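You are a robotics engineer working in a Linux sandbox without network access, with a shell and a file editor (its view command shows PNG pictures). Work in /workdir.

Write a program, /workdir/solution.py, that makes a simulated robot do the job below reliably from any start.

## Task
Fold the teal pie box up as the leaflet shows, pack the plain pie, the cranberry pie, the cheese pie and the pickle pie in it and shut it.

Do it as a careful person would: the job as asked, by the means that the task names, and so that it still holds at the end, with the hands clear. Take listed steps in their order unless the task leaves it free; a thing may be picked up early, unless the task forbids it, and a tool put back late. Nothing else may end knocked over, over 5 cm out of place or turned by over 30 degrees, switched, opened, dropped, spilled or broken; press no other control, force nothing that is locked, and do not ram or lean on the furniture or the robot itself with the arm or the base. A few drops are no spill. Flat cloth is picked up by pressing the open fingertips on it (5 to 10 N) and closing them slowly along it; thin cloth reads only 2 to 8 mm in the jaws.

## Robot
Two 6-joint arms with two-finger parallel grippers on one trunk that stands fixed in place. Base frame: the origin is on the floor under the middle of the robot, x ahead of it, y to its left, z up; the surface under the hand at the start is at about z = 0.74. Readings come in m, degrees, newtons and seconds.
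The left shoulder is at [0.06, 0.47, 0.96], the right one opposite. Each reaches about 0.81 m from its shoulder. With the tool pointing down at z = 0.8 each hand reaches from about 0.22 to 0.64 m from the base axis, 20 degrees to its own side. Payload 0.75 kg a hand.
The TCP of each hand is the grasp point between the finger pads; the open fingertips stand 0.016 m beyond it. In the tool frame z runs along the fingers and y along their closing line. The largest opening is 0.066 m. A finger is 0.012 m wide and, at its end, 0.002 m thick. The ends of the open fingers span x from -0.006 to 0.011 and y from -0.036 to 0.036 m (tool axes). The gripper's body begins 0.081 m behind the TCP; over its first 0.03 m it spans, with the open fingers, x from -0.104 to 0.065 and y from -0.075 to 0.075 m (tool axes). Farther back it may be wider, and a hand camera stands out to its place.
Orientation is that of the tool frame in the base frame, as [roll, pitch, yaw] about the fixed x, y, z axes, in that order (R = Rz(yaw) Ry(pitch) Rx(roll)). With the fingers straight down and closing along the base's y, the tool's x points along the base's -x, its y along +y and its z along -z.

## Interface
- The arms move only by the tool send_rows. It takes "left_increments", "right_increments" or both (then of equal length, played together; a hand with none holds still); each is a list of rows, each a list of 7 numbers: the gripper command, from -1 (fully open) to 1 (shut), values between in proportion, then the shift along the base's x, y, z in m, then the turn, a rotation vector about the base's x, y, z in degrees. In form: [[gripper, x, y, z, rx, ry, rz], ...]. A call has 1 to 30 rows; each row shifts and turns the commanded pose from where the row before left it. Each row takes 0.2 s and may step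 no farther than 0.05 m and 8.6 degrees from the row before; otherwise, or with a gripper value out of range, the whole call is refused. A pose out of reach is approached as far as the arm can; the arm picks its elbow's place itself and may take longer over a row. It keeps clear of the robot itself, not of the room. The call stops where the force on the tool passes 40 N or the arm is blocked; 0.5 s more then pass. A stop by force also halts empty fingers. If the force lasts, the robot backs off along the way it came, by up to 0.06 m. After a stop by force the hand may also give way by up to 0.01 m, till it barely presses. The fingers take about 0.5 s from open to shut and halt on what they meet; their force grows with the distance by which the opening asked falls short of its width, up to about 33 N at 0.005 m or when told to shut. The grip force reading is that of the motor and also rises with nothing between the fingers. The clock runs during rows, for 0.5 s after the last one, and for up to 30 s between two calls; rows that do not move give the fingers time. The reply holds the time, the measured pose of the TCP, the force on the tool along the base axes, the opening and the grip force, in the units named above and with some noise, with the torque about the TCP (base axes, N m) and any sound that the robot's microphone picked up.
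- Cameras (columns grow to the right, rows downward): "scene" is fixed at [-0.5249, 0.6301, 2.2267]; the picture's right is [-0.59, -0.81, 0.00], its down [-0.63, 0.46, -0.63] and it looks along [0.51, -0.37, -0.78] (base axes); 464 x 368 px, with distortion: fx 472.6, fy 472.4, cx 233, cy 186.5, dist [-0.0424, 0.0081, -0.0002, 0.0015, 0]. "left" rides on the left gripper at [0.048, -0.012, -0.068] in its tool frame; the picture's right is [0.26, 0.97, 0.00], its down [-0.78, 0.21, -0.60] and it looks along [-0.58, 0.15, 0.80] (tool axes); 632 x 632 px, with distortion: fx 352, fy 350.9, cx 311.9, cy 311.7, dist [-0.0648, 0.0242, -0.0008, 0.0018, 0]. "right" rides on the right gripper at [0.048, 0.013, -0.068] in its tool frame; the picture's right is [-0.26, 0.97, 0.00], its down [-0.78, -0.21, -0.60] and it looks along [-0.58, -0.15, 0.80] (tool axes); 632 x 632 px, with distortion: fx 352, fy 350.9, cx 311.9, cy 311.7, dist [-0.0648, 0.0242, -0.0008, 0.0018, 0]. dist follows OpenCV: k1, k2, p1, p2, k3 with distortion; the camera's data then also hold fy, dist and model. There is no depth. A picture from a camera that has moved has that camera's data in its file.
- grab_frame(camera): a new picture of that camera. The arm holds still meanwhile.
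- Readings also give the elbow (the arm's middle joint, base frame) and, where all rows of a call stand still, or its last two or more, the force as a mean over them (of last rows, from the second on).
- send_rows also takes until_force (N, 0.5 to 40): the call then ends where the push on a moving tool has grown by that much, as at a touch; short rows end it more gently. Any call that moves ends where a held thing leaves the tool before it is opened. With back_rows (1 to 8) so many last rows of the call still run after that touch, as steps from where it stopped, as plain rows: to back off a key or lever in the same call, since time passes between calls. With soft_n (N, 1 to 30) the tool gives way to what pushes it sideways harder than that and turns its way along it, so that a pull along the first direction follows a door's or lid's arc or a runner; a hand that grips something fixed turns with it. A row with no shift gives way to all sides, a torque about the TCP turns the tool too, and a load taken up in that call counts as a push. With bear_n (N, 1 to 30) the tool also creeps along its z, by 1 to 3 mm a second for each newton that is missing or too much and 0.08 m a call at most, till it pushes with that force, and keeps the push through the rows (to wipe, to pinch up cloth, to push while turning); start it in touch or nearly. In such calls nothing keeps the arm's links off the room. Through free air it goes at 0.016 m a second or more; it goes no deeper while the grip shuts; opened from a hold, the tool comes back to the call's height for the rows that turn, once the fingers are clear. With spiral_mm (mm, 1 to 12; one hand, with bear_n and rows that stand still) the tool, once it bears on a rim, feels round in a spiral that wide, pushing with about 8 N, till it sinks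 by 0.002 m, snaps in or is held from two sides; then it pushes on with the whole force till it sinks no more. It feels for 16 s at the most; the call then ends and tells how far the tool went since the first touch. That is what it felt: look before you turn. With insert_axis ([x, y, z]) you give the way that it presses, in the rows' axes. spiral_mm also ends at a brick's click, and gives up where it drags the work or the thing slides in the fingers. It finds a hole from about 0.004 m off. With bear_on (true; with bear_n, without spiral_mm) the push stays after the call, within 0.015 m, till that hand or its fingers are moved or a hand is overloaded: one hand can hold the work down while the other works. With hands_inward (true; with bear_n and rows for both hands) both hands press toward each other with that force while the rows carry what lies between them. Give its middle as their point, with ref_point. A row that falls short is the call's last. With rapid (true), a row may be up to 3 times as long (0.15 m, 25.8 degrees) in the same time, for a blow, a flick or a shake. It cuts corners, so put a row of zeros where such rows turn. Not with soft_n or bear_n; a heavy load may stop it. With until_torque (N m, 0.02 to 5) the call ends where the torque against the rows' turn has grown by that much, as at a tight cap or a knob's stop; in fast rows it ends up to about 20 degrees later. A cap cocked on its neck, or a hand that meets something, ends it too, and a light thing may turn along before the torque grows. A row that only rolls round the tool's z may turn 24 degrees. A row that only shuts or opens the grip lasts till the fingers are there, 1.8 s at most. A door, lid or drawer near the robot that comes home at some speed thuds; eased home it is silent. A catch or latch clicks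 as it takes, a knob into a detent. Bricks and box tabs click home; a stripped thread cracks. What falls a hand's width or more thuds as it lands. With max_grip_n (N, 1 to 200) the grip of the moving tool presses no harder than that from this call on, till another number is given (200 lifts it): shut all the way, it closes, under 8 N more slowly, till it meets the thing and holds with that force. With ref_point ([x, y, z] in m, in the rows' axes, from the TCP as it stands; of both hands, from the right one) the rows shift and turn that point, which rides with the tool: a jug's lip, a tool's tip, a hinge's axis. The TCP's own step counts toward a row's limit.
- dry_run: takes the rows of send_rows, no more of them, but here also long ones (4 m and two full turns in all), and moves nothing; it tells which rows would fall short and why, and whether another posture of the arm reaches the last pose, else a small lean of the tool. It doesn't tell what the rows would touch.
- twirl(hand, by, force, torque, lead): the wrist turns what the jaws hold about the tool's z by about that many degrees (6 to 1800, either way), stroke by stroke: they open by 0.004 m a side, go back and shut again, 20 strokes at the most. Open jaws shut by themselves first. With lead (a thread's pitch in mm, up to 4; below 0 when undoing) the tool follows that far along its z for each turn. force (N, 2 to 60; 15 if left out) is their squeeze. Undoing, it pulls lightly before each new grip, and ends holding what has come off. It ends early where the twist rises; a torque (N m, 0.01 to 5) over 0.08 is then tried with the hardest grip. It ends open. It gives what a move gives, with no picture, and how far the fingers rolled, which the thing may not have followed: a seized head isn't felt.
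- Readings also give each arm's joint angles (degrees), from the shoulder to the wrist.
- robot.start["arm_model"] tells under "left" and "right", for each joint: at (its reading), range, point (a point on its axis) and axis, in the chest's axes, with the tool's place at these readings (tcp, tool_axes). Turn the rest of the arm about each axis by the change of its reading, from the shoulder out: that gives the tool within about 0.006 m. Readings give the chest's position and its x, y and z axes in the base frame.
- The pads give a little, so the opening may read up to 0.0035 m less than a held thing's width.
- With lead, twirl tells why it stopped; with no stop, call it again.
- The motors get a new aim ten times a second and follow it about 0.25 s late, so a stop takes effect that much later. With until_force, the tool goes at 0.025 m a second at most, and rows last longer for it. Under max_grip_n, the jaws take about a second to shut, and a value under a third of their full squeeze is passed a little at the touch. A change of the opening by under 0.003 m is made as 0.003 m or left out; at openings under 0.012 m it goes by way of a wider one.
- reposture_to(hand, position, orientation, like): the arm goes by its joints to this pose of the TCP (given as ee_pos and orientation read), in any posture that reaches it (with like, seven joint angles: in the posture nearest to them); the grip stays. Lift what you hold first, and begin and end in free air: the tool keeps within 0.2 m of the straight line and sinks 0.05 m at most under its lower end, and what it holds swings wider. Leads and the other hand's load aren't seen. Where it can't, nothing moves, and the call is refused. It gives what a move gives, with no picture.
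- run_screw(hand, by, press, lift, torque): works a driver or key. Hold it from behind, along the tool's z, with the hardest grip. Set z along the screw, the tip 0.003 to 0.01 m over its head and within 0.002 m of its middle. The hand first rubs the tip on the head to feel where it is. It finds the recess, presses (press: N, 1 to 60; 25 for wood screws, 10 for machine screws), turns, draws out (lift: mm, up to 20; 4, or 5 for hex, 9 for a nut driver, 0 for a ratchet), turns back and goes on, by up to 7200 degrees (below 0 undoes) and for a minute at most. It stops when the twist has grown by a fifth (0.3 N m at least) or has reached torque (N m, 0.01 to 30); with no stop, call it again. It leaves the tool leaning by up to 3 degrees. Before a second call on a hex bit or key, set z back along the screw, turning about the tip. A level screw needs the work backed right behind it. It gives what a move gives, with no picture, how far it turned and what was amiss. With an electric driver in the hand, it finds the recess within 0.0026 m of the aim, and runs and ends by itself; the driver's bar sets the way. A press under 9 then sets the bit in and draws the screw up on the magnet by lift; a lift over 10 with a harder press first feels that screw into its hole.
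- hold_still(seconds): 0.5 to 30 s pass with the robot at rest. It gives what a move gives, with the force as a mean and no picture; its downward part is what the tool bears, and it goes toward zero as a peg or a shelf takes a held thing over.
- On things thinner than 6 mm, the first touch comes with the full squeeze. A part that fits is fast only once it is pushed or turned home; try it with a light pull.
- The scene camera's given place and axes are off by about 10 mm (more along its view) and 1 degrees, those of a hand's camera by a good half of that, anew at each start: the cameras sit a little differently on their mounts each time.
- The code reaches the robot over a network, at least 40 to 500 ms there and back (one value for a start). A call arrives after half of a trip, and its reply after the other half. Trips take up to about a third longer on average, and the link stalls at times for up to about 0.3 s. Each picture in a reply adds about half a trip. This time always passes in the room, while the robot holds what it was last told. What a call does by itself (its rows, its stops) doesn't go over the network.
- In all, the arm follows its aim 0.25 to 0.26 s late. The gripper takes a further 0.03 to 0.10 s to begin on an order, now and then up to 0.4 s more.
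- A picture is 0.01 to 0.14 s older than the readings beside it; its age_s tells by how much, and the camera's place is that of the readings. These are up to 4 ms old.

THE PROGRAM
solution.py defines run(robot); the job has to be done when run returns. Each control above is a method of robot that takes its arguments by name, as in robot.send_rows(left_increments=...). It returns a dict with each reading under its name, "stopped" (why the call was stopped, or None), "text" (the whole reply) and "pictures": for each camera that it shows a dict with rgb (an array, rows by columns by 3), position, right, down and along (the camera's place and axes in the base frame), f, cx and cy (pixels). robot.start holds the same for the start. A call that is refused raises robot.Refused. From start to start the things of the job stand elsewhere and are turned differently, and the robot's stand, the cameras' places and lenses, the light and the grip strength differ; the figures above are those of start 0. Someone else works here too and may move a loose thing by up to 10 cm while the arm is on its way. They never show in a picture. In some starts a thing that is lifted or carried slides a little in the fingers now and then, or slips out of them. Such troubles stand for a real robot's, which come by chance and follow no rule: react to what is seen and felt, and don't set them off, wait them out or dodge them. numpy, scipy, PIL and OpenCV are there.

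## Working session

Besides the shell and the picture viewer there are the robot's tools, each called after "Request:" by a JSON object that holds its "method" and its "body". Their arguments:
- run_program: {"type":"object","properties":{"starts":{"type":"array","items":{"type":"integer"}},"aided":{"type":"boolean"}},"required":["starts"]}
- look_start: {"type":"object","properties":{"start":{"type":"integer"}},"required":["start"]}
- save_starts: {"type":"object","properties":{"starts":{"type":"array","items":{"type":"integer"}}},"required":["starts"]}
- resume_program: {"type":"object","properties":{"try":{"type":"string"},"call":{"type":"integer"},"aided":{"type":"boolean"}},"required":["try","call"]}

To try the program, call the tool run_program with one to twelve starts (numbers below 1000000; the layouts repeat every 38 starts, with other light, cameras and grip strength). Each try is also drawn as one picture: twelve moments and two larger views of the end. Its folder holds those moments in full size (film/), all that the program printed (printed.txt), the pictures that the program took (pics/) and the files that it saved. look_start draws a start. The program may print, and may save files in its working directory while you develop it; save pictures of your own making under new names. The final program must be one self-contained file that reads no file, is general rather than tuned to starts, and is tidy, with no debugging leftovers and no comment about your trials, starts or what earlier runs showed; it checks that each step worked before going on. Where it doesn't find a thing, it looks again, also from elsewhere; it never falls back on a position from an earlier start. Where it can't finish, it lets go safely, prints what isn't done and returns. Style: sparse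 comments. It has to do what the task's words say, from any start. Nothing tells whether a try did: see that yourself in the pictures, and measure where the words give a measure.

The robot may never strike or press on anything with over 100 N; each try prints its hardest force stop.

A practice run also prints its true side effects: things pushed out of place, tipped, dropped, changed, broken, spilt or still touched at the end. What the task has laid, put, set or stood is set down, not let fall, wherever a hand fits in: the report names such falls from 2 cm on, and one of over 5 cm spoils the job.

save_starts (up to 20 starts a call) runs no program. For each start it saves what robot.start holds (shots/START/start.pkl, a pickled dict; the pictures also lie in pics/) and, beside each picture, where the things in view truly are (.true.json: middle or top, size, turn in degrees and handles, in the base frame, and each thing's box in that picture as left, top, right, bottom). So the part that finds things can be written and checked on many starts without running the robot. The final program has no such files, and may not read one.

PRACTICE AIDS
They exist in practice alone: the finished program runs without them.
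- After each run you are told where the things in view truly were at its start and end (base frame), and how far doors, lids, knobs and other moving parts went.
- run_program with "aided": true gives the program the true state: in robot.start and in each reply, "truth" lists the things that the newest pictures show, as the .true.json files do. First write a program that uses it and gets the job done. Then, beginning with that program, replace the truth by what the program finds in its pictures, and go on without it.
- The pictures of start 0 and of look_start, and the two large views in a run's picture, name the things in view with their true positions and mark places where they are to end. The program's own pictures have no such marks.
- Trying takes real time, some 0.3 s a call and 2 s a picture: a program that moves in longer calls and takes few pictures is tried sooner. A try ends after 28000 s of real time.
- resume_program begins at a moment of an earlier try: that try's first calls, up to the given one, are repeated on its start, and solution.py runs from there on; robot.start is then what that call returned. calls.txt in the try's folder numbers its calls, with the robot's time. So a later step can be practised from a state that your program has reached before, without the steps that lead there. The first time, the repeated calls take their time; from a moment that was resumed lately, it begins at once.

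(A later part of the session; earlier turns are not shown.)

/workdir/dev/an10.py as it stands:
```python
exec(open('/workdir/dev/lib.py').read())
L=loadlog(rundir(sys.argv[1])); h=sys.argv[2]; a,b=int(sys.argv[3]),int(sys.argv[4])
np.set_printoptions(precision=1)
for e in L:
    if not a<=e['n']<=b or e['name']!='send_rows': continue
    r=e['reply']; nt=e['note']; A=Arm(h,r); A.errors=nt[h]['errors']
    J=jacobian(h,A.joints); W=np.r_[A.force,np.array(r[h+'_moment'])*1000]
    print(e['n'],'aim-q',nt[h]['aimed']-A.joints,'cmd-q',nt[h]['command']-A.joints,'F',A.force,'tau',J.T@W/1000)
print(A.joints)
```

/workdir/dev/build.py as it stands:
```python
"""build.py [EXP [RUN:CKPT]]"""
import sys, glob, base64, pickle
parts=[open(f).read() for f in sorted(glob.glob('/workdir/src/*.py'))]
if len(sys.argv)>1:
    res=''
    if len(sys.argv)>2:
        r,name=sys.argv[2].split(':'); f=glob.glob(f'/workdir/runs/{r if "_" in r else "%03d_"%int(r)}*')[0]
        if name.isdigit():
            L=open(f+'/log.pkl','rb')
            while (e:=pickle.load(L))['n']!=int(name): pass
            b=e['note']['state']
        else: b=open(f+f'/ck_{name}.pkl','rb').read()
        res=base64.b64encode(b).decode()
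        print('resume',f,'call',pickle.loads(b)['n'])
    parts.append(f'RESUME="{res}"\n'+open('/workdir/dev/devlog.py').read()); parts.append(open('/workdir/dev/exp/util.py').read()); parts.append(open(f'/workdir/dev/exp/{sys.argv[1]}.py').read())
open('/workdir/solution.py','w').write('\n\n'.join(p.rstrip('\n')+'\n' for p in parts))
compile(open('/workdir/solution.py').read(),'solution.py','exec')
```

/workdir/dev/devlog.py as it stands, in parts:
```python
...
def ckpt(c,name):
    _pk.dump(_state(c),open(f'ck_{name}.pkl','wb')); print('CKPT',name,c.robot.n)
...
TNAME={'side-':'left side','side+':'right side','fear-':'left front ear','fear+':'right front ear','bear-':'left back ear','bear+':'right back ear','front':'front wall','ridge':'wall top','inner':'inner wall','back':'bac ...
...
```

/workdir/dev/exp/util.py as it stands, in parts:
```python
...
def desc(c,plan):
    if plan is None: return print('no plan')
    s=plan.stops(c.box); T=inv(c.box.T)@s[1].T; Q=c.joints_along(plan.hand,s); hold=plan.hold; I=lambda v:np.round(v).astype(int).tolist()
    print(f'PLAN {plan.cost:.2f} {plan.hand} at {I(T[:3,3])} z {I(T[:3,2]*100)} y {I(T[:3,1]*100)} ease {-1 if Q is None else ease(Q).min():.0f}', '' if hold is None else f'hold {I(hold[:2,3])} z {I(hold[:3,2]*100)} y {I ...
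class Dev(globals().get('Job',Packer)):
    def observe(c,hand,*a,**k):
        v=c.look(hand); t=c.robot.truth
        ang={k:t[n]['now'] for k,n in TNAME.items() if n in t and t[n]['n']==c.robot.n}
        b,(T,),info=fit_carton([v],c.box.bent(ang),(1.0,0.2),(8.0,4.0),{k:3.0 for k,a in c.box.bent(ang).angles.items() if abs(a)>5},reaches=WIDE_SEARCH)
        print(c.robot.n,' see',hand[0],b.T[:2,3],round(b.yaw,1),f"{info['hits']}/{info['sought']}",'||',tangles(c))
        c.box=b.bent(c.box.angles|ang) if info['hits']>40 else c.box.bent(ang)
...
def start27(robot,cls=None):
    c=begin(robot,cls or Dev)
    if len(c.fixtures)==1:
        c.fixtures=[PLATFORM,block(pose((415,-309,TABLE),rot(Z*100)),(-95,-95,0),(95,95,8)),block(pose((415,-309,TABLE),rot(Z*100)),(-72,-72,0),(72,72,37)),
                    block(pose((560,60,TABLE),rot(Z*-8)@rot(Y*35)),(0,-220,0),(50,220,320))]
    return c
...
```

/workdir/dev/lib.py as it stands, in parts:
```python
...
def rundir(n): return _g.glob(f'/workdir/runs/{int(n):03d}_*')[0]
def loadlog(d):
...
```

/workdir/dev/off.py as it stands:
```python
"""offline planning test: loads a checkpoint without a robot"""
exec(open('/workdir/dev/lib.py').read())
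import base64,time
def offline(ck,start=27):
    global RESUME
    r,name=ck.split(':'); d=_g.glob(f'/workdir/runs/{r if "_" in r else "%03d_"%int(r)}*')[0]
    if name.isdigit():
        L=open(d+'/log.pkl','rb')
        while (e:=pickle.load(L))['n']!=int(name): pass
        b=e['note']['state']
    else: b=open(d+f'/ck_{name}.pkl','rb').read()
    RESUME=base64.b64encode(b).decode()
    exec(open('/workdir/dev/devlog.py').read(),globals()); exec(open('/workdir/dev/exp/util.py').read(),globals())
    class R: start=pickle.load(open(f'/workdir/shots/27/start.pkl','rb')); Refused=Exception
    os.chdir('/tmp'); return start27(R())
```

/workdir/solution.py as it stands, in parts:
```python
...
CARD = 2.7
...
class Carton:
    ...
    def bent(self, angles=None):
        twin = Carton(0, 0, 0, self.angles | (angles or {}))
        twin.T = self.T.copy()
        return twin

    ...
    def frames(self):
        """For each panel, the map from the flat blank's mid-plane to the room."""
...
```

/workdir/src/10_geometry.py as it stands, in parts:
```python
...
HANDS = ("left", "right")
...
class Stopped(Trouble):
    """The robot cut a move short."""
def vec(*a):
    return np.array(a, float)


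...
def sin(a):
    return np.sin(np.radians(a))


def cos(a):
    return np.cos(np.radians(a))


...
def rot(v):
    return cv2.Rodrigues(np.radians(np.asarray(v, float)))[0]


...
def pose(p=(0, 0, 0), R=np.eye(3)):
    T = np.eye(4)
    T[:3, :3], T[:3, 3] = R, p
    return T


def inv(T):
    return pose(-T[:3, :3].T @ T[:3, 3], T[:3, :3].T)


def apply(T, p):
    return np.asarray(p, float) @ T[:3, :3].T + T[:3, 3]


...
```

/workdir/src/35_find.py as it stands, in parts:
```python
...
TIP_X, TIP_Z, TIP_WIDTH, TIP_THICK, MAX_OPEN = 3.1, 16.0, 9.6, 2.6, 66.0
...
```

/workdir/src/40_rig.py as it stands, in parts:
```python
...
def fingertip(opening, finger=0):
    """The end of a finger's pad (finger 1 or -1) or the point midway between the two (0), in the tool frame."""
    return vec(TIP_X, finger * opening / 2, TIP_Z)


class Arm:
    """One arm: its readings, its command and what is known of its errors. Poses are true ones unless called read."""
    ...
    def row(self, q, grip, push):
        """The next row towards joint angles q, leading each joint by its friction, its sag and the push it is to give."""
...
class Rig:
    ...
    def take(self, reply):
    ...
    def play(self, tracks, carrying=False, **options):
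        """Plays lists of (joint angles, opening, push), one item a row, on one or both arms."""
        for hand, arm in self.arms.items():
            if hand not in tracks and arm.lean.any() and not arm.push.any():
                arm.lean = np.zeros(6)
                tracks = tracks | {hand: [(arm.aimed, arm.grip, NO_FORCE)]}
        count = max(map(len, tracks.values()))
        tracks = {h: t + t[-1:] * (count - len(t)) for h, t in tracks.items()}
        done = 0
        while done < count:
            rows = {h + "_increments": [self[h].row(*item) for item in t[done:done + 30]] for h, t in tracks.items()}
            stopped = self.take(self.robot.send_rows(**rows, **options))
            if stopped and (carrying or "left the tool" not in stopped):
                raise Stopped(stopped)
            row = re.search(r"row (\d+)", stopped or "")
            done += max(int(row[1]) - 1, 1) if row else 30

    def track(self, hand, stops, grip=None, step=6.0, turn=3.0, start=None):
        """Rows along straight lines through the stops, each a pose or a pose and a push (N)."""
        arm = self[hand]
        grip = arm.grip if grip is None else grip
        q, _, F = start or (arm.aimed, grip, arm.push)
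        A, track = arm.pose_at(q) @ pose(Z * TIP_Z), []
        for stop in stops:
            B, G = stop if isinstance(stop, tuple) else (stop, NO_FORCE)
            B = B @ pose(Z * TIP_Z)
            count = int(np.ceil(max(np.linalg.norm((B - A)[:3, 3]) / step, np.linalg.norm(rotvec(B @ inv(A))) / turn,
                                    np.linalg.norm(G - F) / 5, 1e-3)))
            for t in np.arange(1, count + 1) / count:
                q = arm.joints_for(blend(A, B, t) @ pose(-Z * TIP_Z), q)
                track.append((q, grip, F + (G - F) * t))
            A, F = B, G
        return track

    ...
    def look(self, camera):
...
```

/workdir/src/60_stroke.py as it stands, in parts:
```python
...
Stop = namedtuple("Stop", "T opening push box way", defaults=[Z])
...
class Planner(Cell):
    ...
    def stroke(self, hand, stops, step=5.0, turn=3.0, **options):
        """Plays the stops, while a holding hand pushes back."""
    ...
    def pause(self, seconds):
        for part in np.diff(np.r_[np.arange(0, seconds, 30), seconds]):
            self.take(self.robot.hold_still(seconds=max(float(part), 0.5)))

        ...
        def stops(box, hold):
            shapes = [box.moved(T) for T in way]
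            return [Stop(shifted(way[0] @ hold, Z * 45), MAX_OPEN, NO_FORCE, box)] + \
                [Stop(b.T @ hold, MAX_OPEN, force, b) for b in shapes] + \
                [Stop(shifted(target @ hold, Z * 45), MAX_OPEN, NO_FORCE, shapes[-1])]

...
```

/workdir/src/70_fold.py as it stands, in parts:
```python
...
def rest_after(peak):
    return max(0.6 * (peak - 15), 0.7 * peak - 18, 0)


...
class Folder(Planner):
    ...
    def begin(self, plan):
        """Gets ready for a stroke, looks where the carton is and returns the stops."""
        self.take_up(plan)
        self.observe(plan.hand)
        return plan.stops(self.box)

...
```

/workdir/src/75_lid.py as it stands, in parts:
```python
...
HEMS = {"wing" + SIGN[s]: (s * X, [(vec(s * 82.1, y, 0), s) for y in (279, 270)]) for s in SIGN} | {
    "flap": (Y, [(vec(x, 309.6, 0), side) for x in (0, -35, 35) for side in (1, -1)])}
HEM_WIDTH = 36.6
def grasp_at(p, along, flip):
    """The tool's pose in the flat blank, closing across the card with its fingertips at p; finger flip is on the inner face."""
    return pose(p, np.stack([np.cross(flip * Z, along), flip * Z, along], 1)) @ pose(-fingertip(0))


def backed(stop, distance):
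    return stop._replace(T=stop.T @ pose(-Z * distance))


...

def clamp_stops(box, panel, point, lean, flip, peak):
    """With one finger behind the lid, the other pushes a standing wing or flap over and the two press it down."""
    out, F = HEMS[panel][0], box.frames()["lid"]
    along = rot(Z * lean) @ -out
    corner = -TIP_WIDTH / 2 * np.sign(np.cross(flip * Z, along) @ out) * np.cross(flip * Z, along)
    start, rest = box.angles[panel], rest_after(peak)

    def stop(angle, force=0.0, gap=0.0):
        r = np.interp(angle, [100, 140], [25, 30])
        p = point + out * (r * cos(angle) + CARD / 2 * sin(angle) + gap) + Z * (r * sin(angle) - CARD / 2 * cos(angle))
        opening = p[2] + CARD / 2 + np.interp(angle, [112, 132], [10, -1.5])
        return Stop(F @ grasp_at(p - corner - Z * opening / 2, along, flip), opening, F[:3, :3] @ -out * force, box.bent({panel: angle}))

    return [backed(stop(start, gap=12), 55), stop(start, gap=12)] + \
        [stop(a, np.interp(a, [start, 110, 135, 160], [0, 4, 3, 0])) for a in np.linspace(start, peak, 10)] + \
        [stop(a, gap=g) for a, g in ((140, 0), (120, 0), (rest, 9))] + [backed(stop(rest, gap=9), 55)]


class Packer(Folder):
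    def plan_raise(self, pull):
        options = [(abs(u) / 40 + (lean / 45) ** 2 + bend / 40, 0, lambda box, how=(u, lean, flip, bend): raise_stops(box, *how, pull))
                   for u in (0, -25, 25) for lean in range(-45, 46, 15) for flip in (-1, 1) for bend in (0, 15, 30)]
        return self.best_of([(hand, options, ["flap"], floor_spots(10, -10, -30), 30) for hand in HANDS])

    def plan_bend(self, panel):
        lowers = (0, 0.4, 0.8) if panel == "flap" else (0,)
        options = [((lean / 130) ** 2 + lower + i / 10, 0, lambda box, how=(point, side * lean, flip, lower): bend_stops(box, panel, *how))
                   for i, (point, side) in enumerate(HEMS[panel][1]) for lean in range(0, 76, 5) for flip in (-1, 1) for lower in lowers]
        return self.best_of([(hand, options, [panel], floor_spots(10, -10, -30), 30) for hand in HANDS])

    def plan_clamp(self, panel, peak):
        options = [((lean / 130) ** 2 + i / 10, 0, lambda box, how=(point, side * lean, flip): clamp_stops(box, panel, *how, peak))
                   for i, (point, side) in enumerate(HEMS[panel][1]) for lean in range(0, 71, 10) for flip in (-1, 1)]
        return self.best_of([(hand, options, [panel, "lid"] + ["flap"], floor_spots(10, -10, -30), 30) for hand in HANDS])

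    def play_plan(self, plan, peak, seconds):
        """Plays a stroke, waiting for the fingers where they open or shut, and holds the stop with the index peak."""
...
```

Request:
{"method": "resume_program", "body": {"try": "048_start27", "call": 488, "aided": true}}

```text
start 27: the program ran to its end; ended at 1484 s after 15 calls; force stops 0; side effects: pie box is still touched; pie box lid is still touched; pie box left dust is still touched; picture: runs/049_start27/film.png
truly, at the start (base frame, m): teal pie box middle [0.365, 0.06, 0.741], turned -12.0 degrees; plain pie middle [0.466, -0.345, 0.76], turned 100.0 degrees; teal pie box inside top [0.366, 0.062, 0.743], turned -12.0 degrees; cranberry pie middle [0.45, -0.258, 0.76], turned 140.0 degrees; cheese pie middle [0.379, -0.36, 0.76], turned -180.0 degrees; pickle pie middle [0.363, -0.274, 0.76], turned -140.0 degrees; teal pie box left front ear middle [0.235, -0.032, 0.741], turned to -0.0 degrees (shut 90.0, open 0.0); teal pie box left side middle [0.258, 0.082, 0.741], turned to 0.0 degrees (shut 90.0, open 0.0); teal pie box front wall middle [0.342, -0.052, 0.741], turned to -0.0 degrees (shut 90.0, open 0.0); teal pie box wall top middle [0.337, -0.077, 0.741], turned to 0.0 degrees (shut 90.0, open 0.0); teal pie box inner wall middle [0.332, -0.102, 0.741], turned to 0.0 degrees (shut 90.0, open 0.0); pie tray middle [0.415, -0.309, 0.744], turned 100.0 degrees; teal pie box right front ear middle [0.449, -0.076, 0.741], turned to -0.0 degrees (shut 90.0, open 0.0); teal pie box left back ear middle [0.281, 0.194, 0.741], turned to 0.0 degrees (shut 90.0, open 0.0); teal pie box right side middle [0.472, 0.039, 0.741], turned to 0.0 degrees (shut 90.0, open 0.0);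 teal pie box back wall middle [0.388, 0.172, 0.741], turned to -0.0 degrees (shut 90.0, open 0.0)
truly, at the end (base frame, m): teal pie box middle [0.399, 0.05, 0.741], turned -3.0 degrees; teal pie box inside top [0.399, 0.052, 0.743], turned -3.0 degrees; cranberry pie middle [0.45, -0.258, 0.76], turned 140.0 degrees; cheese pie middle [0.379, -0.36, 0.76], turned -180.0 degrees; pickle pie middle [0.363, -0.274, 0.76], turned -140.0 degrees; teal pie box left lid wing middle [0.318, 0.186, 0.868], turned to 73.3 degrees (shut 90.0, open 0.0); teal pie box left side middle [0.312, 0.054, 0.764], turned to 88.6 degrees (shut 90.0, open 0.0); teal pie box right side middle [0.486, 0.046, 0.764], turned to 88.6 degrees (shut 90.0, open 0.0); teal pie box inner wall middle [0.395, -0.034, 0.765], turned to 98.4 degrees (shut 90.0, open 0.0); teal pie box back wall middle [0.404, 0.156, 0.76], turned to 53.0 degrees (shut 90.0, open 0.0); teal pie box left back ear middle [0.342, 0.143, 0.765], turned to 86.0 degrees (shut 90.0, open 0.0); teal pie box left front ear middle [0.337, -0.035, 0.765], turned to 89.8 degrees (shut 90.0, open 0.0); teal pie box lid middle [0.406, 0.197, 0.859], turned to 18.1 degrees (shut 90.0, open 0.0); teal pie box lid flap middle [0.407, 0.231, 0.958], turned to -0.0 degrees (shut 90.0, open 0.0); teal pie box right lid wing middle [0.505, 0.193, 0.862], turned to 0.0 degrees (shut 90.0, open 0.0); pie box leaflet middle [0.679, 0.113, 0.873], turned -100.0 degrees
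truly, parts that move: teal pie box left front ear turns from 90 (shut) to 0 (open) degrees: -0 at the start, -0 to 89.8 on the way, 89.8 at the end; teal pie box left side turns from 90 (shut) to 0 (open) degrees: 0 at the start, 0 to 90.2 on the way, 88.6 at the end; teal pie box front wall turns from 90 (shut) to 0 (open) degrees: -0 at the start, -0 to 89.4 on the way, 89.4 at the end; teal pie box wall top turns from 90 (shut) to 0 (open) degrees: 0 at the start, 0 to 80.6 on the way, 80.6 at the end; teal pie box inner wall turns from 90 (shut) to 0 (open) degrees: 0 at the start, 0 to 98.4 on the way, 98.4 at the end; teal pie box right front ear turns from 90 (shut) to 0 (open) degrees: -0 at the start, -0 to -0 on the way, -0 at the end; teal pie box left back ear turns from 90 (shut) to 0 (open) degrees: 0 at the start, 0 to 90.1 on the way, 86 at the end; teal pie box right side turns from 90 (shut) to 0 (open) degrees: 0 at the start, 0 to 88.7 on the way, 88.6 at the end
PLAN 0.61 left at [-120, 189, 161] z [87, -25, -44] y [0, -87, 49] ease 20 hold [-1, 5] z [11, 39, -91] y [97, -26]
490  see l [399.8  53.9] 0.4 136/163 || side-=89 side+=89 bear-=85 bear+=85 inner=98 back=44 lid=16 wing-=73 box=397,50,0
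493 73 tips [array([-94.6, 274.3,  20.3]), array([-94.6, 273.8, -14.4])] {'back': 44.7, 'lid': 16.4, 'wing-': 73.4}
495 83 tips [array([-90.2, 274.8,   4.2]), array([-90.2, 271.2, -30.3])] {'back': 49.3, 'lid': 17.0, 'wing-': 73.4}
497 92 tips [array([-86.3, 274.4,  -2.5]), array([-86.1, 269.4, -36.9])] {'back': 51.3, 'lid': 17.5, 'wing-': 73.3}
499 102 tips [array([-85.3, 273.2,  -2.8]), array([-84.5, 267.4, -37.2])] {'back': 52.4, 'lid': 17.9, 'wing-': 73.3}
501 112 tips [array([-81.2, 272.6,  -4.6]), array([-80.4, 266.4, -38.7])] {'back': 53.0, 'lid': 18.1, 'wing-': 73.3}
503 121 tips [array([-77.5, 271.4,  -5.7]), array([-76.8, 266.2, -35. ])] {'back': 53.0, 'lid': 18.1, 'wing-': 73.3}
```

```bash
cd /workdir
python3 - <<'E'
p='src/75_lid.py'; s=open(p).read()
a=s.index("def clamp_stops"); b=s.index("class Packer")
s=s[:a]+'''def clamp_stops(box, panel, point, lean, flip, peak):
    """With one finger behind the lid, the other's pad tips a standing wing or flap over by its edge and presses it down."""
    out, F = HEMS[panel][0], box.frames()["lid"]
    start = box.angles[panel]

    def stop(angle, force=0.0, above=0.0, behind=0.0):
        tip = np.interp(angle, [95, 145], [36, 5])
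        turn = rot(np.cross(Z, out) * tip)
        R = turn @ grasp_at(point, rot(Z * lean) @ -out, flip)[:3, :3]
        across, ahead = turn @ Z, turn @ -out
        overlap = np.interp(angle, [92, 125], [4, -6])
        r = HEM_WIDTH + min(overlap, 0)
        p = point + out * (r * cos(angle) + CARD / 2 * sin(angle)) + Z * (r * sin(angle) - CARD / 2 * cos(angle)) + ahead * max(overlap, 0)
        width = (p[2] + CARD / 2) / cos(tip) - force / 4
        p = p - np.sign(R[:, 0] @ ahead) * R[:, 0] * TIP_WIDTH / 2 + across * (above - behind - width - force / 4) / 2
        return Stop(F @ pose(p, R) @ pose(-fingertip(0)), min(width + above + behind, MAX_OPEN),
                    F[:3, :3] @ -out * force * sin(tip), box.bent({panel: angle}))

    first, last = stop(start, 0, 7, 9), stop(peak, 0, 38, 6)._replace(box=box.bent({panel: rest_after(peak)}))
    return [backed(first, 55), first] + \\
        [stop(a, np.interp(a, [start, start + 20], [0, 7])) for a in np.linspace(start, peak, 12)] + [last, backed(last, 60)]


'''+s[b:]
open(p,'w').write(s)
E
cat > dev/exp/e2.py <<'E'
def run(robot):
    c=start27(robot); p=c.plan_clamp('wing-',162); S=c.begin(p); h=p.hand
    c.stroke(h,S[:2])
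    for s in S[2:-2]:
        c.stroke(h,[s]*2,step=3); c.look('left'); c.look('right'); t=c.robot.truth
        b=c.box.bent({k:t[TNAME[k]]['now'] for k in ('back','lid','wing-')}); F=inv(b.frames()['lid'])
        print(c.robot.n,round(s.box.angles['wing-']),'tips',*[apply(F,c[h].tip(f))[::2] for f in (1,-1)],*[round(b.angles[k]) for k in ('back','lid','wing-')],f'{c[h].opening:.0f}/{s.opening:.0f}')
    c.pause(10); c.stroke(h,[S[-2]]*3+[S[-1]]); c.box=S[-1].box; c.observe(h); ckpt(c,'cwing-')
    for w in ('wing+','flap'):
        c.play_plan(c.plan_bend(w),-6,3); ckpt(c,'b'+w)
        c.play_plan(c.plan_clamp(w,162),-3,10); ckpt(c,'c'+w)
E
cat > /tmp/t.py <<'E'
exec(open('/workdir/dev/off.py').read())
c=offline('48:bwing-')
t=time.time()
for w in ('wing-','wing+','flap'):
    c.box=c.box.bent({w:73}); p=c.plan_clamp(w,162); desc(c,p); c.box=c.box.bent({w:93})
    if w=='wing+':
        for s in p.stops(c.box.bent({w:73})):
            F=inv(s.box.frames()['lid']); print(round(s.box.angles[w]),*[apply(F@s.T,fingertip(s.opening,f)) for f in (1,-1)],round(s.opening))
print(time.time()-t)
E
python3 /tmp/t.py; python3 dev/build.py e2 48:bwing-
```

```text
PLAN 1.06 left at [-82, 190, 176] z [28, -64, -72] y [59, 70, -40] ease 6 hold [-1, 5] z [11, 39, -91] y [97, -26]
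PLAN 0.56 left at [88, 192, 169] z [-40, -68, -61] y [-59, 70, -40] ease 18 hold [-1, 5] z [11, 39, -91] y [97, -26]
73 [ 83.3 324.2 -27.2] [120.6 324.2  24. ] 63
73 [ 61.1 276.6 -11.1] [ 98.3 276.6  40.2] 63
73 [ 66.4 276.6  -3.8] [ 94.2 276.6  34.5] 47
81 [ 60.6 276.6  -3.5] [ 89.  276.6  35.6] 48
89 [ 55.3 276.6  -3.2] [ 83.7 276.6  35.9] 48
97 [ 53.7 276.6  -3. ] [ 79.8 276.6  34.8] 46
105 [ 56.8 276.6  -2.6] [ 76.9 276.6  32.8] 41
113 [ 58.8 276.6  -2.3] [ 73.2 276.6  29.3] 35
122 [ 60.6 276.6  -1.9] [ 70.3 276.6  25.5] 29
130 [ 61.2 276.6  -1.5] [ 67.4 276.6  22.5] 25
138 [ 60.8 276.6  -1.2] [ 64.3 276.6  20. ] 22
146 [ 60.  276.6  -0.8] [ 61.6 276.6  17.1] 18
154 [ 58.  276.6  -0.8] [ 59.3 276.6  13.4] 14
162 [ 56.6 276.6  -0.8] [ 57.5 276.6   9.5] 10
95 [ 56.  276.6  -7.7] [ 60.9 276.6  48.2] 56
95 [ 85.9 328.6 -10.3] [ 90.8 328.6  45.6] 56
PLAN 0.15 left at [3, 206, 193] z [0, -91, -41] y [0, 41, -91] ease 38 hold [-1, 5] z [11, 39, -91] y [97, -26]
1.0395541191101074
resume /workdir/runs/048_start27 call 488
```

Request:
{"method": "resume_program", "body": {"try": "048_start27", "call": 488, "aided": true}}

```text
start 27: the program crashed; ended at 1479 s after 5 calls; force stops 0; side effects: pie box is still touched; pie box lid is still touched; pie box left dust is still touched; picture: runs/050_start27/film.png
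truly, at the start (base frame, m): teal pie box middle [0.365, 0.06, 0.741], turned -12.0 degrees; plain pie middle [0.466, -0.345, 0.76], turned 100.0 degrees; teal pie box inside top [0.366, 0.062, 0.743], turned -12.0 degrees; cranberry pie middle [0.45, -0.258, 0.76], turned 140.0 degrees; cheese pie middle [0.379, -0.36, 0.76], turned -180.0 degrees; pickle pie middle [0.363, -0.274, 0.76], turned -140.0 degrees; teal pie box left front ear middle [0.235, -0.032, 0.741], turned to -0.0 degrees (shut 90.0, open 0.0); teal pie box left side middle [0.258, 0.082, 0.741], turned to 0.0 degrees (shut 90.0, open 0.0); teal pie box front wall middle [0.342, -0.052, 0.741], turned to -0.0 degrees (shut 90.0, open 0.0); teal pie box wall top middle [0.337, -0.077, 0.741], turned to 0.0 degrees (shut 90.0, open 0.0); teal pie box inner wall middle [0.332, -0.102, 0.741], turned to 0.0 degrees (shut 90.0, open 0.0); pie tray middle [0.415, -0.309, 0.744], turned 100.0 degrees; teal pie box right front ear middle [0.449, -0.076, 0.741], turned to -0.0 degrees (shut 90.0, open 0.0); teal pie box left back ear middle [0.281, 0.194, 0.741], turned to 0.0 degrees (shut 90.0, open 0.0); teal pie box right side middle [0.472, 0.039, 0.741], turned to 0.0 degrees (shut 90.0, open 0.0); teal pie box back wall middle [0.388, 0.172, 0.741], turned to -0.0 degrees (shut 90.0, open 0.0)
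truly, at the end (base frame, m): teal pie box middle [0.397, 0.05, 0.741], turned 0.0 degrees; plain pie middle [0.466, -0.345, 0.76], turned 100.0 degrees; teal pie box inside top [0.397, 0.052, 0.743], turned 0.0 degrees; cranberry pie middle [0.45, -0.258, 0.76], turned 140.0 degrees; cheese pie middle [0.379, -0.36, 0.76], turned -180.0 degrees; pickle pie middle [0.363, -0.274, 0.76], turned -140.0 degrees; teal pie box left lid wing middle [0.313, 0.205, 0.86], turned to 80.3 degrees (shut 90.0, open 0.0); teal pie box left side middle [0.31, 0.05, 0.764], turned to 88.6 degrees (shut 90.0, open 0.0); teal pie box right side middle [0.484, 0.049, 0.764], turned to 88.6 degrees (shut 90.0, open 0.0); teal pie box lid flap middle [0.399, 0.272, 0.938], turned to -0.0 degrees (shut 90.0, open 0.0); teal pie box inner wall middle [0.397, -0.035, 0.765], turned to 98.4 degrees (shut 90.0, open 0.0); teal pie box front wall middle [0.397, -0.042, 0.764], turned to 89.4 degrees (shut 90.0, open 0.0); teal pie box wall top middle [0.397, -0.039, 0.787], turned to 80.6 degrees (shut 90.0, open 0.0); teal pie box back wall middle [0.398, 0.157, 0.758], turned to 47.5 degrees (shut 90.0, open 0.0); teal pie box left back ear middle [0.336, 0.141, 0.765], turned to 85.3 degrees (shut 90.0, open 0.0); teal pie box lid middle [0.398, 0.217, 0.849], turned to 11.1 degrees (shut 90.0, open 0.0)
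truly, parts that move: teal pie box left front ear turns from 90 (shut) to 0 (open) degrees: -0 at the start, -0 to 89.8 on the way, 89.8 at the end; teal pie box left side turns from 90 (shut) to 0 (open) degrees: 0 at the start, 0 to 88.6 on the way, 88.6 at the end; teal pie box front wall turns from 90 (shut) to 0 (open) degrees: -0 at the start, -0 to 89.4 on the way, 89.4 at the end; teal pie box wall top turns from 90 (shut) to 0 (open) degrees: 0 at the start, 0 to 80.6 on the way, 80.6 at the end; teal pie box inner wall turns from 90 (shut) to 0 (open) degrees: 0 at the start, 0 to 98.4 on the way, 98.4 at the end; teal pie box right front ear turns from 90 (shut) to 0 (open) degrees: -0 at the start, -0 to -0 on the way, -0 at the end; teal pie box left back ear turns from 90 (shut) to 0 (open) degrees: 0 at the start, 0 to 85.3 on the way, 85.3 at the end; teal pie box right side turns from 90 (shut) to 0 (open) degrees: 0 at the start, 0 to 88.6 on the way, 88.6 at the end
PLAN 1.06 left at [-82, 190, 176] z [28, -64, -72] y [59, 70, -40] ease 6 hold [-1, 5] z [11, 39, -91] y [97, -26]
490  see l [397.7  52.9] -0.1 263/374 || side-=89 side+=89 fear-=90 bear-=85 front=89 ridge=81 inner=98 back=44 lid=16 wing-=73 box=397,50,0
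492 ! stopped in row 2 (left hand): the held thing left the tool; the commanded pose is now the measured one
Traceback (most recent call last):
  File "solution.py", line 1728, in run
    c.stroke(h,[s]*2,step=3); c.look('left'); c.look('right'); t=c.robot.truth
    ~~~~~~~~^^^^^^^^^^^^^^^^
  File "solution.py", line 1178, in stroke
    self.play(tracks, **options)
    ~~~~~~~~~^^^^^^^^^^^^^^^^^^^
  File "solution.py", line 778, in play
    stopped = self.take(self.robot.send_rows(**rows, **options))
                        ~~~~~~~~~~~~~~~~~~~~^^^^^^^^^^^^^^^^^^^
  File "solution.py", line 1659, in call
    r = getattr(s.robot, name)(**kw); s.n += 1; s.put(name, kw, r)
Refused: row 1 steps farther than a row can; nothing moved
```

```bash
cd /workdir && python3 dev/an10.py 50 left 488 495; python3 dev/an10.py 50 right 488 495; cat > /tmp/t3.py <<'E'
exec(open('/workdir/dev/lib.py').read())
L=loadlog(rundir(50))
for e in L:
    if e['name']=='send_rows':
        r=e['reply']; A=Arm('left',r); print(e['n'],len(e['kw'].get('left_increments',[])),A.joints,A.opening,e['note']['left']['aimed'])
        if e['n']==492: print(np.array(e['kw']['left_increments'])*[1,1e3,1e3,1e3,1,1,1]); print(r['text'])
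E
python3 /tmp/t3.py
```

```text
489 aim-q [ 0.3 -0.1 -0.1 -0.2  0.4  0.2] cmd-q [ 0.1 -0.  -0.1 -0.5  0.2  0.3] F [0.8 0.  3. ] tau [ 0.  -0.8 -1.2 -0.2 -0.   0.1]
491 aim-q [ 0.3 -0.1 -0.3  0.9  0.6 -1. ] cmd-q [ 0.1 -0.1 -1.3  0.6  0.5 -0.8] F [-3.3  2.4  0.4] tau [-0.2  0.1  1.3  0.3  0.4  0. ]
492 aim-q [-0.  -0.1 -0.1  0.6  1.   4.3] cmd-q [-0.2 -0.9 -1.   0.7  0.8  4.1] F [ 2.2 -0.9 -2.3] tau [ 0.6  0.9  0.1 -0.3 -0.5 -0.4]
[-25.1 -10.  143.8 -76.1  27.1  60.7]
489 aim-q [-0.1  0.3 -0.3  0.4 -0.6 -0.4] cmd-q [-0.3  1.6  0.9 -0.2  0.5 -0.5] F [-1.1  1.1 19.5] tau [  0.9 -12.3  -6.8   0.8  -1.4   0. ]
491 aim-q [-0.1  0.3 -0.3  0.4 -0.6 -0.4] cmd-q [-0.3  1.6  0.9 -0.2  0.5 -0.5] F [ 0.7  1.  19.5] tau [ -0.  -12.5  -7.1   0.5  -1.6   0. ]
492 aim-q [-0.   0.3 -0.2  0.1 -0.6 -0.2] cmd-q [-0.2  1.6  0.9 -0.5  0.4 -0.3] F [-1.3 -3.   2.8] tau [-0.4 -1.2 -0.1 -0.2  0.2  0. ]
[ 55.1  56.5  59.9  11.5  42.8 152.7]
489 27 [-18.37 -21.85 144.75 -59.72  37.24  51.27] 63.0 [-18.08 -21.91 144.63 -59.87  37.65  51.43]
491 13 [-25.18  -9.9  143.97 -76.49  27.59  66.2 ] 63.0 [-24.89  -9.99 143.64 -75.55  28.18  65.23]
492 2 [-25.12 -10.03 143.77 -76.06  27.08  60.65] 45.6 [-25.12 -10.1  143.65 -75.43  28.06  64.92]
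[[-0.44 -0.85 -0.46  4.61 -0.19 -0.59 -0.03]
 [-0.44  0.   -0.    0.   -0.   -0.    0.  ]]
clock: 1479.1
left_ee_pos: [0.3272, 0.2473, 0.9196]
left_orientation: [-145.2, 32.2, 169.5]
left_force: [2.2, -0.9, -2.3]
left_moment: [0.01, 0.23, 0.36]
left_grip_width: 0.0456
left_finger_force: 23.7
left_joint angles: [25.1, -10.0, 0.0, 143.7, 75.9, 27.1, -60.5]
left_elbow: [0.0661, 0.467, 1.2659]
right_ee_pos: [0.3944, 0.0574, 0.7584]
right_orientation: [-179.9, -22.7, 75.4]
right_force: [-1.3, -3.0, 2.8]
right_moment: [0.02, -0.22, -0.09]
right_grip_width: 0.0659
right_finger_force: 0.1
right_joint angles: [55.2, 56.5, 0.0, 59.9, 11.4, 42.7, 152.8]
right_elbow: [0.2218, -0.2378, 1.076]
left joints allow a turn about the tool's z of: [110.0, -240.0]
right joints allow a turn about the tool's z of: [20.0, -320.0]
chest position: [0.0, 0.0, 0.96]
chest axes: [[1.0, 0.0, 0.0], [0.0, 1.0, 0.0], [0.0, 0.0, 1.0]]
stopped in row 2 (left hand): the held thing left the tool; the commanded pose is now the measured one
```

```bash
cd /workdir && cat > /tmp/t3.py <<'E'
exec(open('/workdir/dev/off.py').read())
c=offline('50:492'); L=loadlog(rundir(50)); r=[e for e in L if e['n']==492][0]['reply']
items={h:(c[h].aimed,c[h].grip,c[h].push) for h in HANDS}
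c.take(r)
for h in HANDS: print(h,items[h],np.array(c[h].row(*items[h]))*[1,1e3,1e3,1e3,1,1,1])
E
python3 /tmp/t3.py
```

```text
left (array([-25.1, -10.1, 143.7, -75.4,  28.1,  64.9]), np.float64(47.40177519088721), array([0., 0., 0.])) [-0.4 -0.5 -3.2  6.3  1.  -3.6 -4.4]
right (array([ 55.1,  56.8,  59.7,  11.6,  42.2, 152.6]), 66.0, array([ -0.,  -0., -20.])) [ -1.  -11.5 -20.9 -48.   -4.9   2.6   0.6]
```

```bash
cd /workdir && python3 - <<'E'
p='src/40_rig.py'; s=open(p).read()
a=s.index("        done = 0\n        while done < count:"); b=s.index("    def track(self")
s=s[:a]+'''        done = 0
        while done < count:
            rows, items = {h + "_increments": [] for h in tracks}, []
            while done < count and len(items) < 28:
                steps = [vec(*self[h].row(*t[done])) for h, t in tracks.items()]
                parts = min(int(max(max(np.linalg.norm(r[1:4]) / 0.04, np.linalg.norm(r[4:]) / 8) for r in steps)) + 1, 3)
                for listed, r in zip(rows.values(), steps):
                    listed += [np.r_[r[0], r[1:] / parts].tolist()] * parts
                items, done = items + [done] * parts, done + 1
            stopped = self.take(self.robot.send_rows(**rows, **options))
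            if stopped and (carrying or "left the tool" not in stopped):
                raise Stopped(stopped)
            row = re.search(r"row (\\d+)", stopped or "")
            if row:
                done = items[min(max(int(row[1]) - 1, 1), len(items) - 1)] + (len(set(items)) == 1)

'''+s[b:]
open(p,'w').write(s)
p='src/75_lid.py'; s=open(p).read()
s=s.replace("""        overlap = np.interp(angle, [92, 125], [4, -6])
""","""        overlap, behind = np.interp(angle, [92, 125], [2.5, -6]), behind + np.interp(angle, [100, 125], [4, -1.5])
""").replace("width = (p[2] + CARD / 2) / cos(tip) - force / 4","width = (p[2] + CARD / 2) / cos(tip)").replace("(above - behind - width - force / 4) / 2","(above - behind - width) / 2").replace("stop(start, 0, 7, 9)","stop(start, 0, 7, 6)")
open(p,'w').write(s)
E
python3 dev/build.py e2 48:bwing-
```

```text
resume /workdir/runs/048_start27 call 488
```

Request:
{"method": "resume_program", "body": {"try": "048_start27", "call": 488, "aided": true}}

```text
start 27: the program ran to its end; ended at 1645 s after 83 calls; force stops 0; side effects: pie box is still touched; picture: runs/051_start27/film.png
truly, at the start (base frame, m): teal pie box middle [0.365, 0.06, 0.741], turned -12.0 degrees; plain pie middle [0.466, -0.345, 0.76], turned 100.0 degrees; teal pie box inside top [0.366, 0.062, 0.743], turned -12.0 degrees; cranberry pie middle [0.45, -0.258, 0.76], turned 140.0 degrees; cheese pie middle [0.379, -0.36, 0.76], turned -180.0 degrees; pickle pie middle [0.363, -0.274, 0.76], turned -140.0 degrees; teal pie box left front ear middle [0.235, -0.032, 0.741], turned to -0.0 degrees (shut 90.0, open 0.0); teal pie box left side middle [0.258, 0.082, 0.741], turned to 0.0 degrees (shut 90.0, open 0.0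); teal pie box front wall middle [0.342, -0.052, 0.741], turned to -0.0 degrees (shut 90.0, open 0.0); teal pie box wall top middle [0.337, -0.077, 0.741], turned to 0.0 degrees (shut 90.0, open 0.0); teal pie box inner wall middle [0.332, -0.102, 0.741], turned to 0.0 degrees (shut 90.0, open 0.0); pie tray middle [0.415, -0.309, 0.744], turned 100.0 degrees; teal pie box right front ear middle [0.449, -0.076, 0.741], turned to -0.0 degrees (shut 90.0, open 0.0); teal pie box left back ear middle [0.281, 0.194, 0.741], turned to 0.0 degrees (shut 90.0, open 0.0); teal pie box right side middle [0.472, 0.039, 0.741], turned to 0.0 degrees (shut 90.0, open 0.0); teal pie box back wall middle [0.388, 0.172, 0.741], turned to -0.0 degrees (shut 90.0, open 0.0)
truly, at the end (base frame, m): teal pie box middle [0.394, 0.051, 0.741], turned 1.0 degrees; plain pie middle [0.466, -0.345, 0.76], turned 100.0 degrees; teal pie box inside top [0.394, 0.053, 0.743], turned 1.0 degrees; cranberry pie middle [0.45, -0.258, 0.76], turned 140.0 degrees; cheese pie middle [0.379, -0.36, 0.76], turned -180.0 degrees; pickle pie middle [0.363, -0.274, 0.76], turned -140.0 degrees; teal pie box lid flap middle [0.389, 0.314, 0.874], turned to 97.5 degrees (shut 90.0, open 0.0); teal pie box left side middle [0.307, 0.05, 0.764], turned to 88.6 degrees (shut 90.0, open 0.0); teal pie box right side middle [0.481, 0.053, 0.764], turned to 88.6 degrees (shut 90.0, open 0.0); teal pie box inner wall middle [0.396, -0.033, 0.765], turned to 98.3 degrees (shut 90.0, open 0.0); teal pie box wall top middle [0.396, -0.037, 0.787], turned to 80.6 degrees (shut 90.0, open 0.0); teal pie box back wall middle [0.392, 0.162, 0.754], turned to 34.0 degrees (shut 90.0, open 0.0); teal pie box left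 back ear middle [0.33, 0.141, 0.765], turned to 83.0 degrees (shut 90.0, open 0.0); teal pie box right back ear middle [0.454, 0.144, 0.765], turned to 83.0 degrees (shut 90.0, open 0.0); teal pie box left front ear middle [0.337, -0.038, 0.765], turned to 89.9 degrees (shut 90.0, open 0.0); teal pie box right front ear middle [0.454, -0.036, 0.765], turned to 89.9 degrees (shut 90.0, open 0.0)
truly, parts that move: teal pie box left front ear turns from 90 (shut) to 0 (open) degrees: -0 at the start, -0 to 89.9 on the way, 89.9 at the end; teal pie box left side turns from 90 (shut) to 0 (open) degrees: 0 at the start, 0 to 88.7 on the way, 88.6 at the end; teal pie box front wall turns from 90 (shut) to 0 (open) degrees: -0 at the start, -0 to 89.4 on the way, 89.4 at the end; teal pie box wall top turns from 90 (shut) to 0 (open) degrees: 0 at the start, 0 to 80.6 on the way, 80.6 at the end; teal pie box inner wall turns from 90 (shut) to 0 (open) degrees: 0 at the start, 0 to 98.4 on the way, 98.3 at the end; teal pie box right front ear turns from 90 (shut) to 0 (open) degrees: -0 at the start, -0 to 89.9 on the way, 89.9 at the end; teal pie box left back ear turns from 90 (shut) to 0 (open) degrees: 0 at the start, 0 to 85.1 on the way, 83 at the end; teal pie box right side turns from 90 (shut) to 0 (open) degrees: 0 at the start, 0 to 88.7 on the way, 88.6 at the end
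PLAN 1.06 left at [-83, 191, 175] z [28, -64, -72] y [59, 70, -40] ease 6 hold [-1, 5] z [11, 39, -91] y [97, -26]
491  see l [398.1  52.8] -0.0 274/383 || side-=89 side+=89 fear-=90 bear-=85 front=89 ridge=81 inner=98 back=44 lid=16 wing-=73 box=397,50,0
495 73 tips [-66.6  -6.4] [-96.   34.2] 44 16 73 50/50
498 81 tips [-62.3  -4.9] [-92.  36.] 43 17 75 51/52
501 89 tips [-54.9  -4.6] [-81.4  38. ] 43 15 83 50/53
504 97 tips [-49.4  -4.6] [-75.7  39.6] 43 15 81 52/51
507 105 tips [-49.3  -3.7] [-69.1  39.3] 44 14 91 47/44
510 114 tips [-50.8  -3.3] [-64.8  37.7] 45 11 99 43/37
513 122 tips [-53.5  -2.7] [-62.7  35.9] 45 11 106 40/30
516 130 tips [-54.3  -2.6] [-60.3  34. ] 46 11 111 37/25
519 138 tips [-54.7  -2.1] [-57.5  31.8] 46 10 116 34/22
522 146 tips [-54.4  -1.8] [-54.9  29.8] 46 10 120 32/18
525 154 tips [-54.3  -1.8] [-54.6  29.8] 46 10 121 32/15
528 162 tips [-54.   -1.9] [-54.3  29.8] 45 11 121 32/11
531  see l [395.4  52.7] -0.3 209/244 || bear+=85 lid=15 box=395,50,0
CKPT cwing- 531
PLAN 0.93 left at [112, 204, 165] z [-50, -45, -74] y [0, 86, -52] ease 11 hold [-1, 5] z [11, 39, -91] y [97, -26]
534  see l [394.7  52.5] -0.5 190/248 || 
538   open 1.9 lag [-0.4 -1.8 -0.3] F 8 || bear-=84 back=42 lid=18 wing+=129
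542  see l [395.8  52.7] -0.0 149/168 || bear+=84 lid=17 wing+=74
CKPT bwing+ 542
PLAN 0.53 left at [87, 198, 168] z [-28, -66, -70] y [-59, 69, -42] ease 33 hold [-1, 5] z [11, 39, -91] y [97, -26]
544  see l [393.7  50. ] -0.6 223/276 || fear+=90
547   open 31.4 lag [ 2.9  2.5 -0.8] F 8 || back=41 wing+=125 box=395,51,0
551  see l [394.2  53.3] 0.4 104/167 || bear-=85 bear+=85 back=42 box=395,51,1
CKPT cwing+ 551
PLAN 0.80 left at [-1, 230, 211] z [26, -49, -83] y [0, 86, -51] ease 22 hold [-1, 5] z [11, 39, -91] y [97, -26]
553  see l [395.4  53. ] 0.7 150/196 || lid=16 wing+=74
557   open 1.9 lag [ 0.5 -1.8 -0.6] F 6 || bear-=79 back=21 lid=15 flap=128
561  see l [395.9  53.2] 0.7 60/64 || side-=88 side+=88 bear-=80 back=23 flap=73
CKPT bflap 561
PLAN 0.17 left at [-3, 273, 135] z [0, -100, -3] y [0, -3, 100] ease 31 hold [-1, 5] z [11, 39, -91] y [97, -26]
564  see l [392.7  52.5] 0.5 59/87 || side-=89
566 ! stopped in row 1 (left hand): the held thing left the tool; the commanded pose is now the measured one
567   open 10.9 lag [0. 0. 0.] F 1 || bear-=84 back=37 lid=-4 flap=166 box=394,52,1
571  see l [392.9  50.1] 1.8 94/101 || side+=89 bear-=83 back=34 lid=-1 flap=98 box=394,51,1
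CKPT cflap 571
```

```bash
cd /workdir
python3 - <<'E'
p='src/75_lid.py'; s=open(p).read()
a=s.index("def clamp_stops"); b=s.index("class Packer")
s=s[:a]+'''def clamp_stops(box, panel, point, lean, flip, most, peak, reach=29.0):
    """One finger on the back of the lid and one on a standing wing or flap squeeze the corner between them flat."""
    out, F = HEMS[panel][0], box.frames()["lid"]
    start = box.angles[panel]

    def stop(angle, force=0.0, above=0.0, behind=0.0):
        tip = min(90 - angle / 2, most)
        turn = rot(np.cross(Z, out) * tip)
        R = turn @ grasp_at(point, rot(Z * lean) @ -out, flip)[:3, :3]
        p = point + out * (reach * cos(angle) + CARD / 2 * sin(angle)) + Z * (reach * sin(angle) - CARD / 2 * cos(angle))
        width = (p[2] + CARD / 2) / cos(tip) + behind + np.interp(angle, [95, 125], [3, -1.5])
        p = p + np.sign(R[:, 0] @ turn @ out) * R[:, 0] * TIP_WIDTH / 2 + turn @ Z * (above - width) / 2
        return Stop(F @ pose(p, R) @ pose(-fingertip(0)), min(width + above, MAX_OPEN), F[:3, :3] @ -out * force, box.bent({panel: angle}))

    first, last = stop(start, 0, 11, 5), stop(peak, 0, 38, 6)._replace(box=box.bent({panel: rest_after(peak)}))
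    return [backed(first, 55), first] + \\
        [stop(a, np.interp(a, [start, start + 15, 115, 135], [0, 3, 3, 0])) for a in np.linspace(start, peak, 12)] + [last, backed(last, 60)]


'''+s[b:]
s=s.replace("""[((lean / 130) ** 2 + i / 10, 0, lambda box, how=(point, side * lean, flip): clamp_stops(box, panel, *how, peak))
                   for i, (point, side) in enumerate(HEMS[panel][1]) for lean in range(0, 71, 10) for flip in (-1, 1)]""",
"""[((lean / 130) ** 2 + i / 10 + (50 - most) / 30, 0, lambda box, how=(point, side * lean, flip, most): clamp_stops(box, panel, *how, peak))
                   for i, (point, side) in enumerate(HEMS[panel][1]) for lean in range(0, 71, 10) for flip in (-1, 1) for most in (50, 40, 30)]""")
open(p,'w').write(s)
E
python3 /tmp/t.py; python3 dev/build.py e2 48:bwing-
```

```text
PLAN 1.03 left at [-80, 194, 173] z [22, -69, -69] y [77, 56, -32] ease 6 hold [-1, 5] z [11, 39, -91] y [97, -26]
PLAN 0.54 left at [84, 196, 169] z [-22, -69, -69] y [-77, 56, -32] ease 32 hold [-1, 5] z [11, 39, -91] y [97, -26]
73 [ 66.5 329.  -24.4] [115.3 329.   16.5] 64
73 [ 54.5 277.4  -9.9] [103.2 277.4  31. ] 64
73 [ 58.3 277.4  -6.7] [ 94.8 277.4  23.9] 48
81 [ 53.8 277.4  -6.7] [ 90.9 277.4  25. ] 49
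89 [ 54.1 277.4  -6.7] [ 87.  277.4  25.8] 46
97 [ 54.7 277.4  -6.3] [ 83.2 277.4  26. ] 43
105 [ 55.8 277.4  -5.2] [ 79.3 277.4  25.6] 39
113 [ 56.7 277.4  -4. ] [ 75.6 277.4  24.7] 34
122 [ 57.5 277.4  -2.7] [ 72.  277.4  23.2] 30
130 [ 57.8 277.4  -1.9] [ 68.7 277.4  21.3] 26
138 [ 57.8 277.4  -1.6] [ 65.8 277.4  18.9] 22
146 [ 57.9 277.4  -1.2] [ 63.2 277.4  16.1] 18
154 [ 57.8 277.4  -0.9] [ 61.  277.4  12.9] 14
162 [ 57.8 277.4  -0.6] [ 59.4 277.4   9.5] 10
95 [ 56.9 277.4  -6.5] [ 65.3 277.4  47.1] 54
95 [ 77.1 333.7  -9.7] [ 85.6 333.7  43.9] 54
PLAN 0.15 left at [3, 210, 188] z [0, -98, -18] y [0, 18, -98] ease 39 hold [-1, 5] z [11, 39, -91] y [97, -26]
1.2391915321350098
resume /workdir/runs/048_start27 call 488
```

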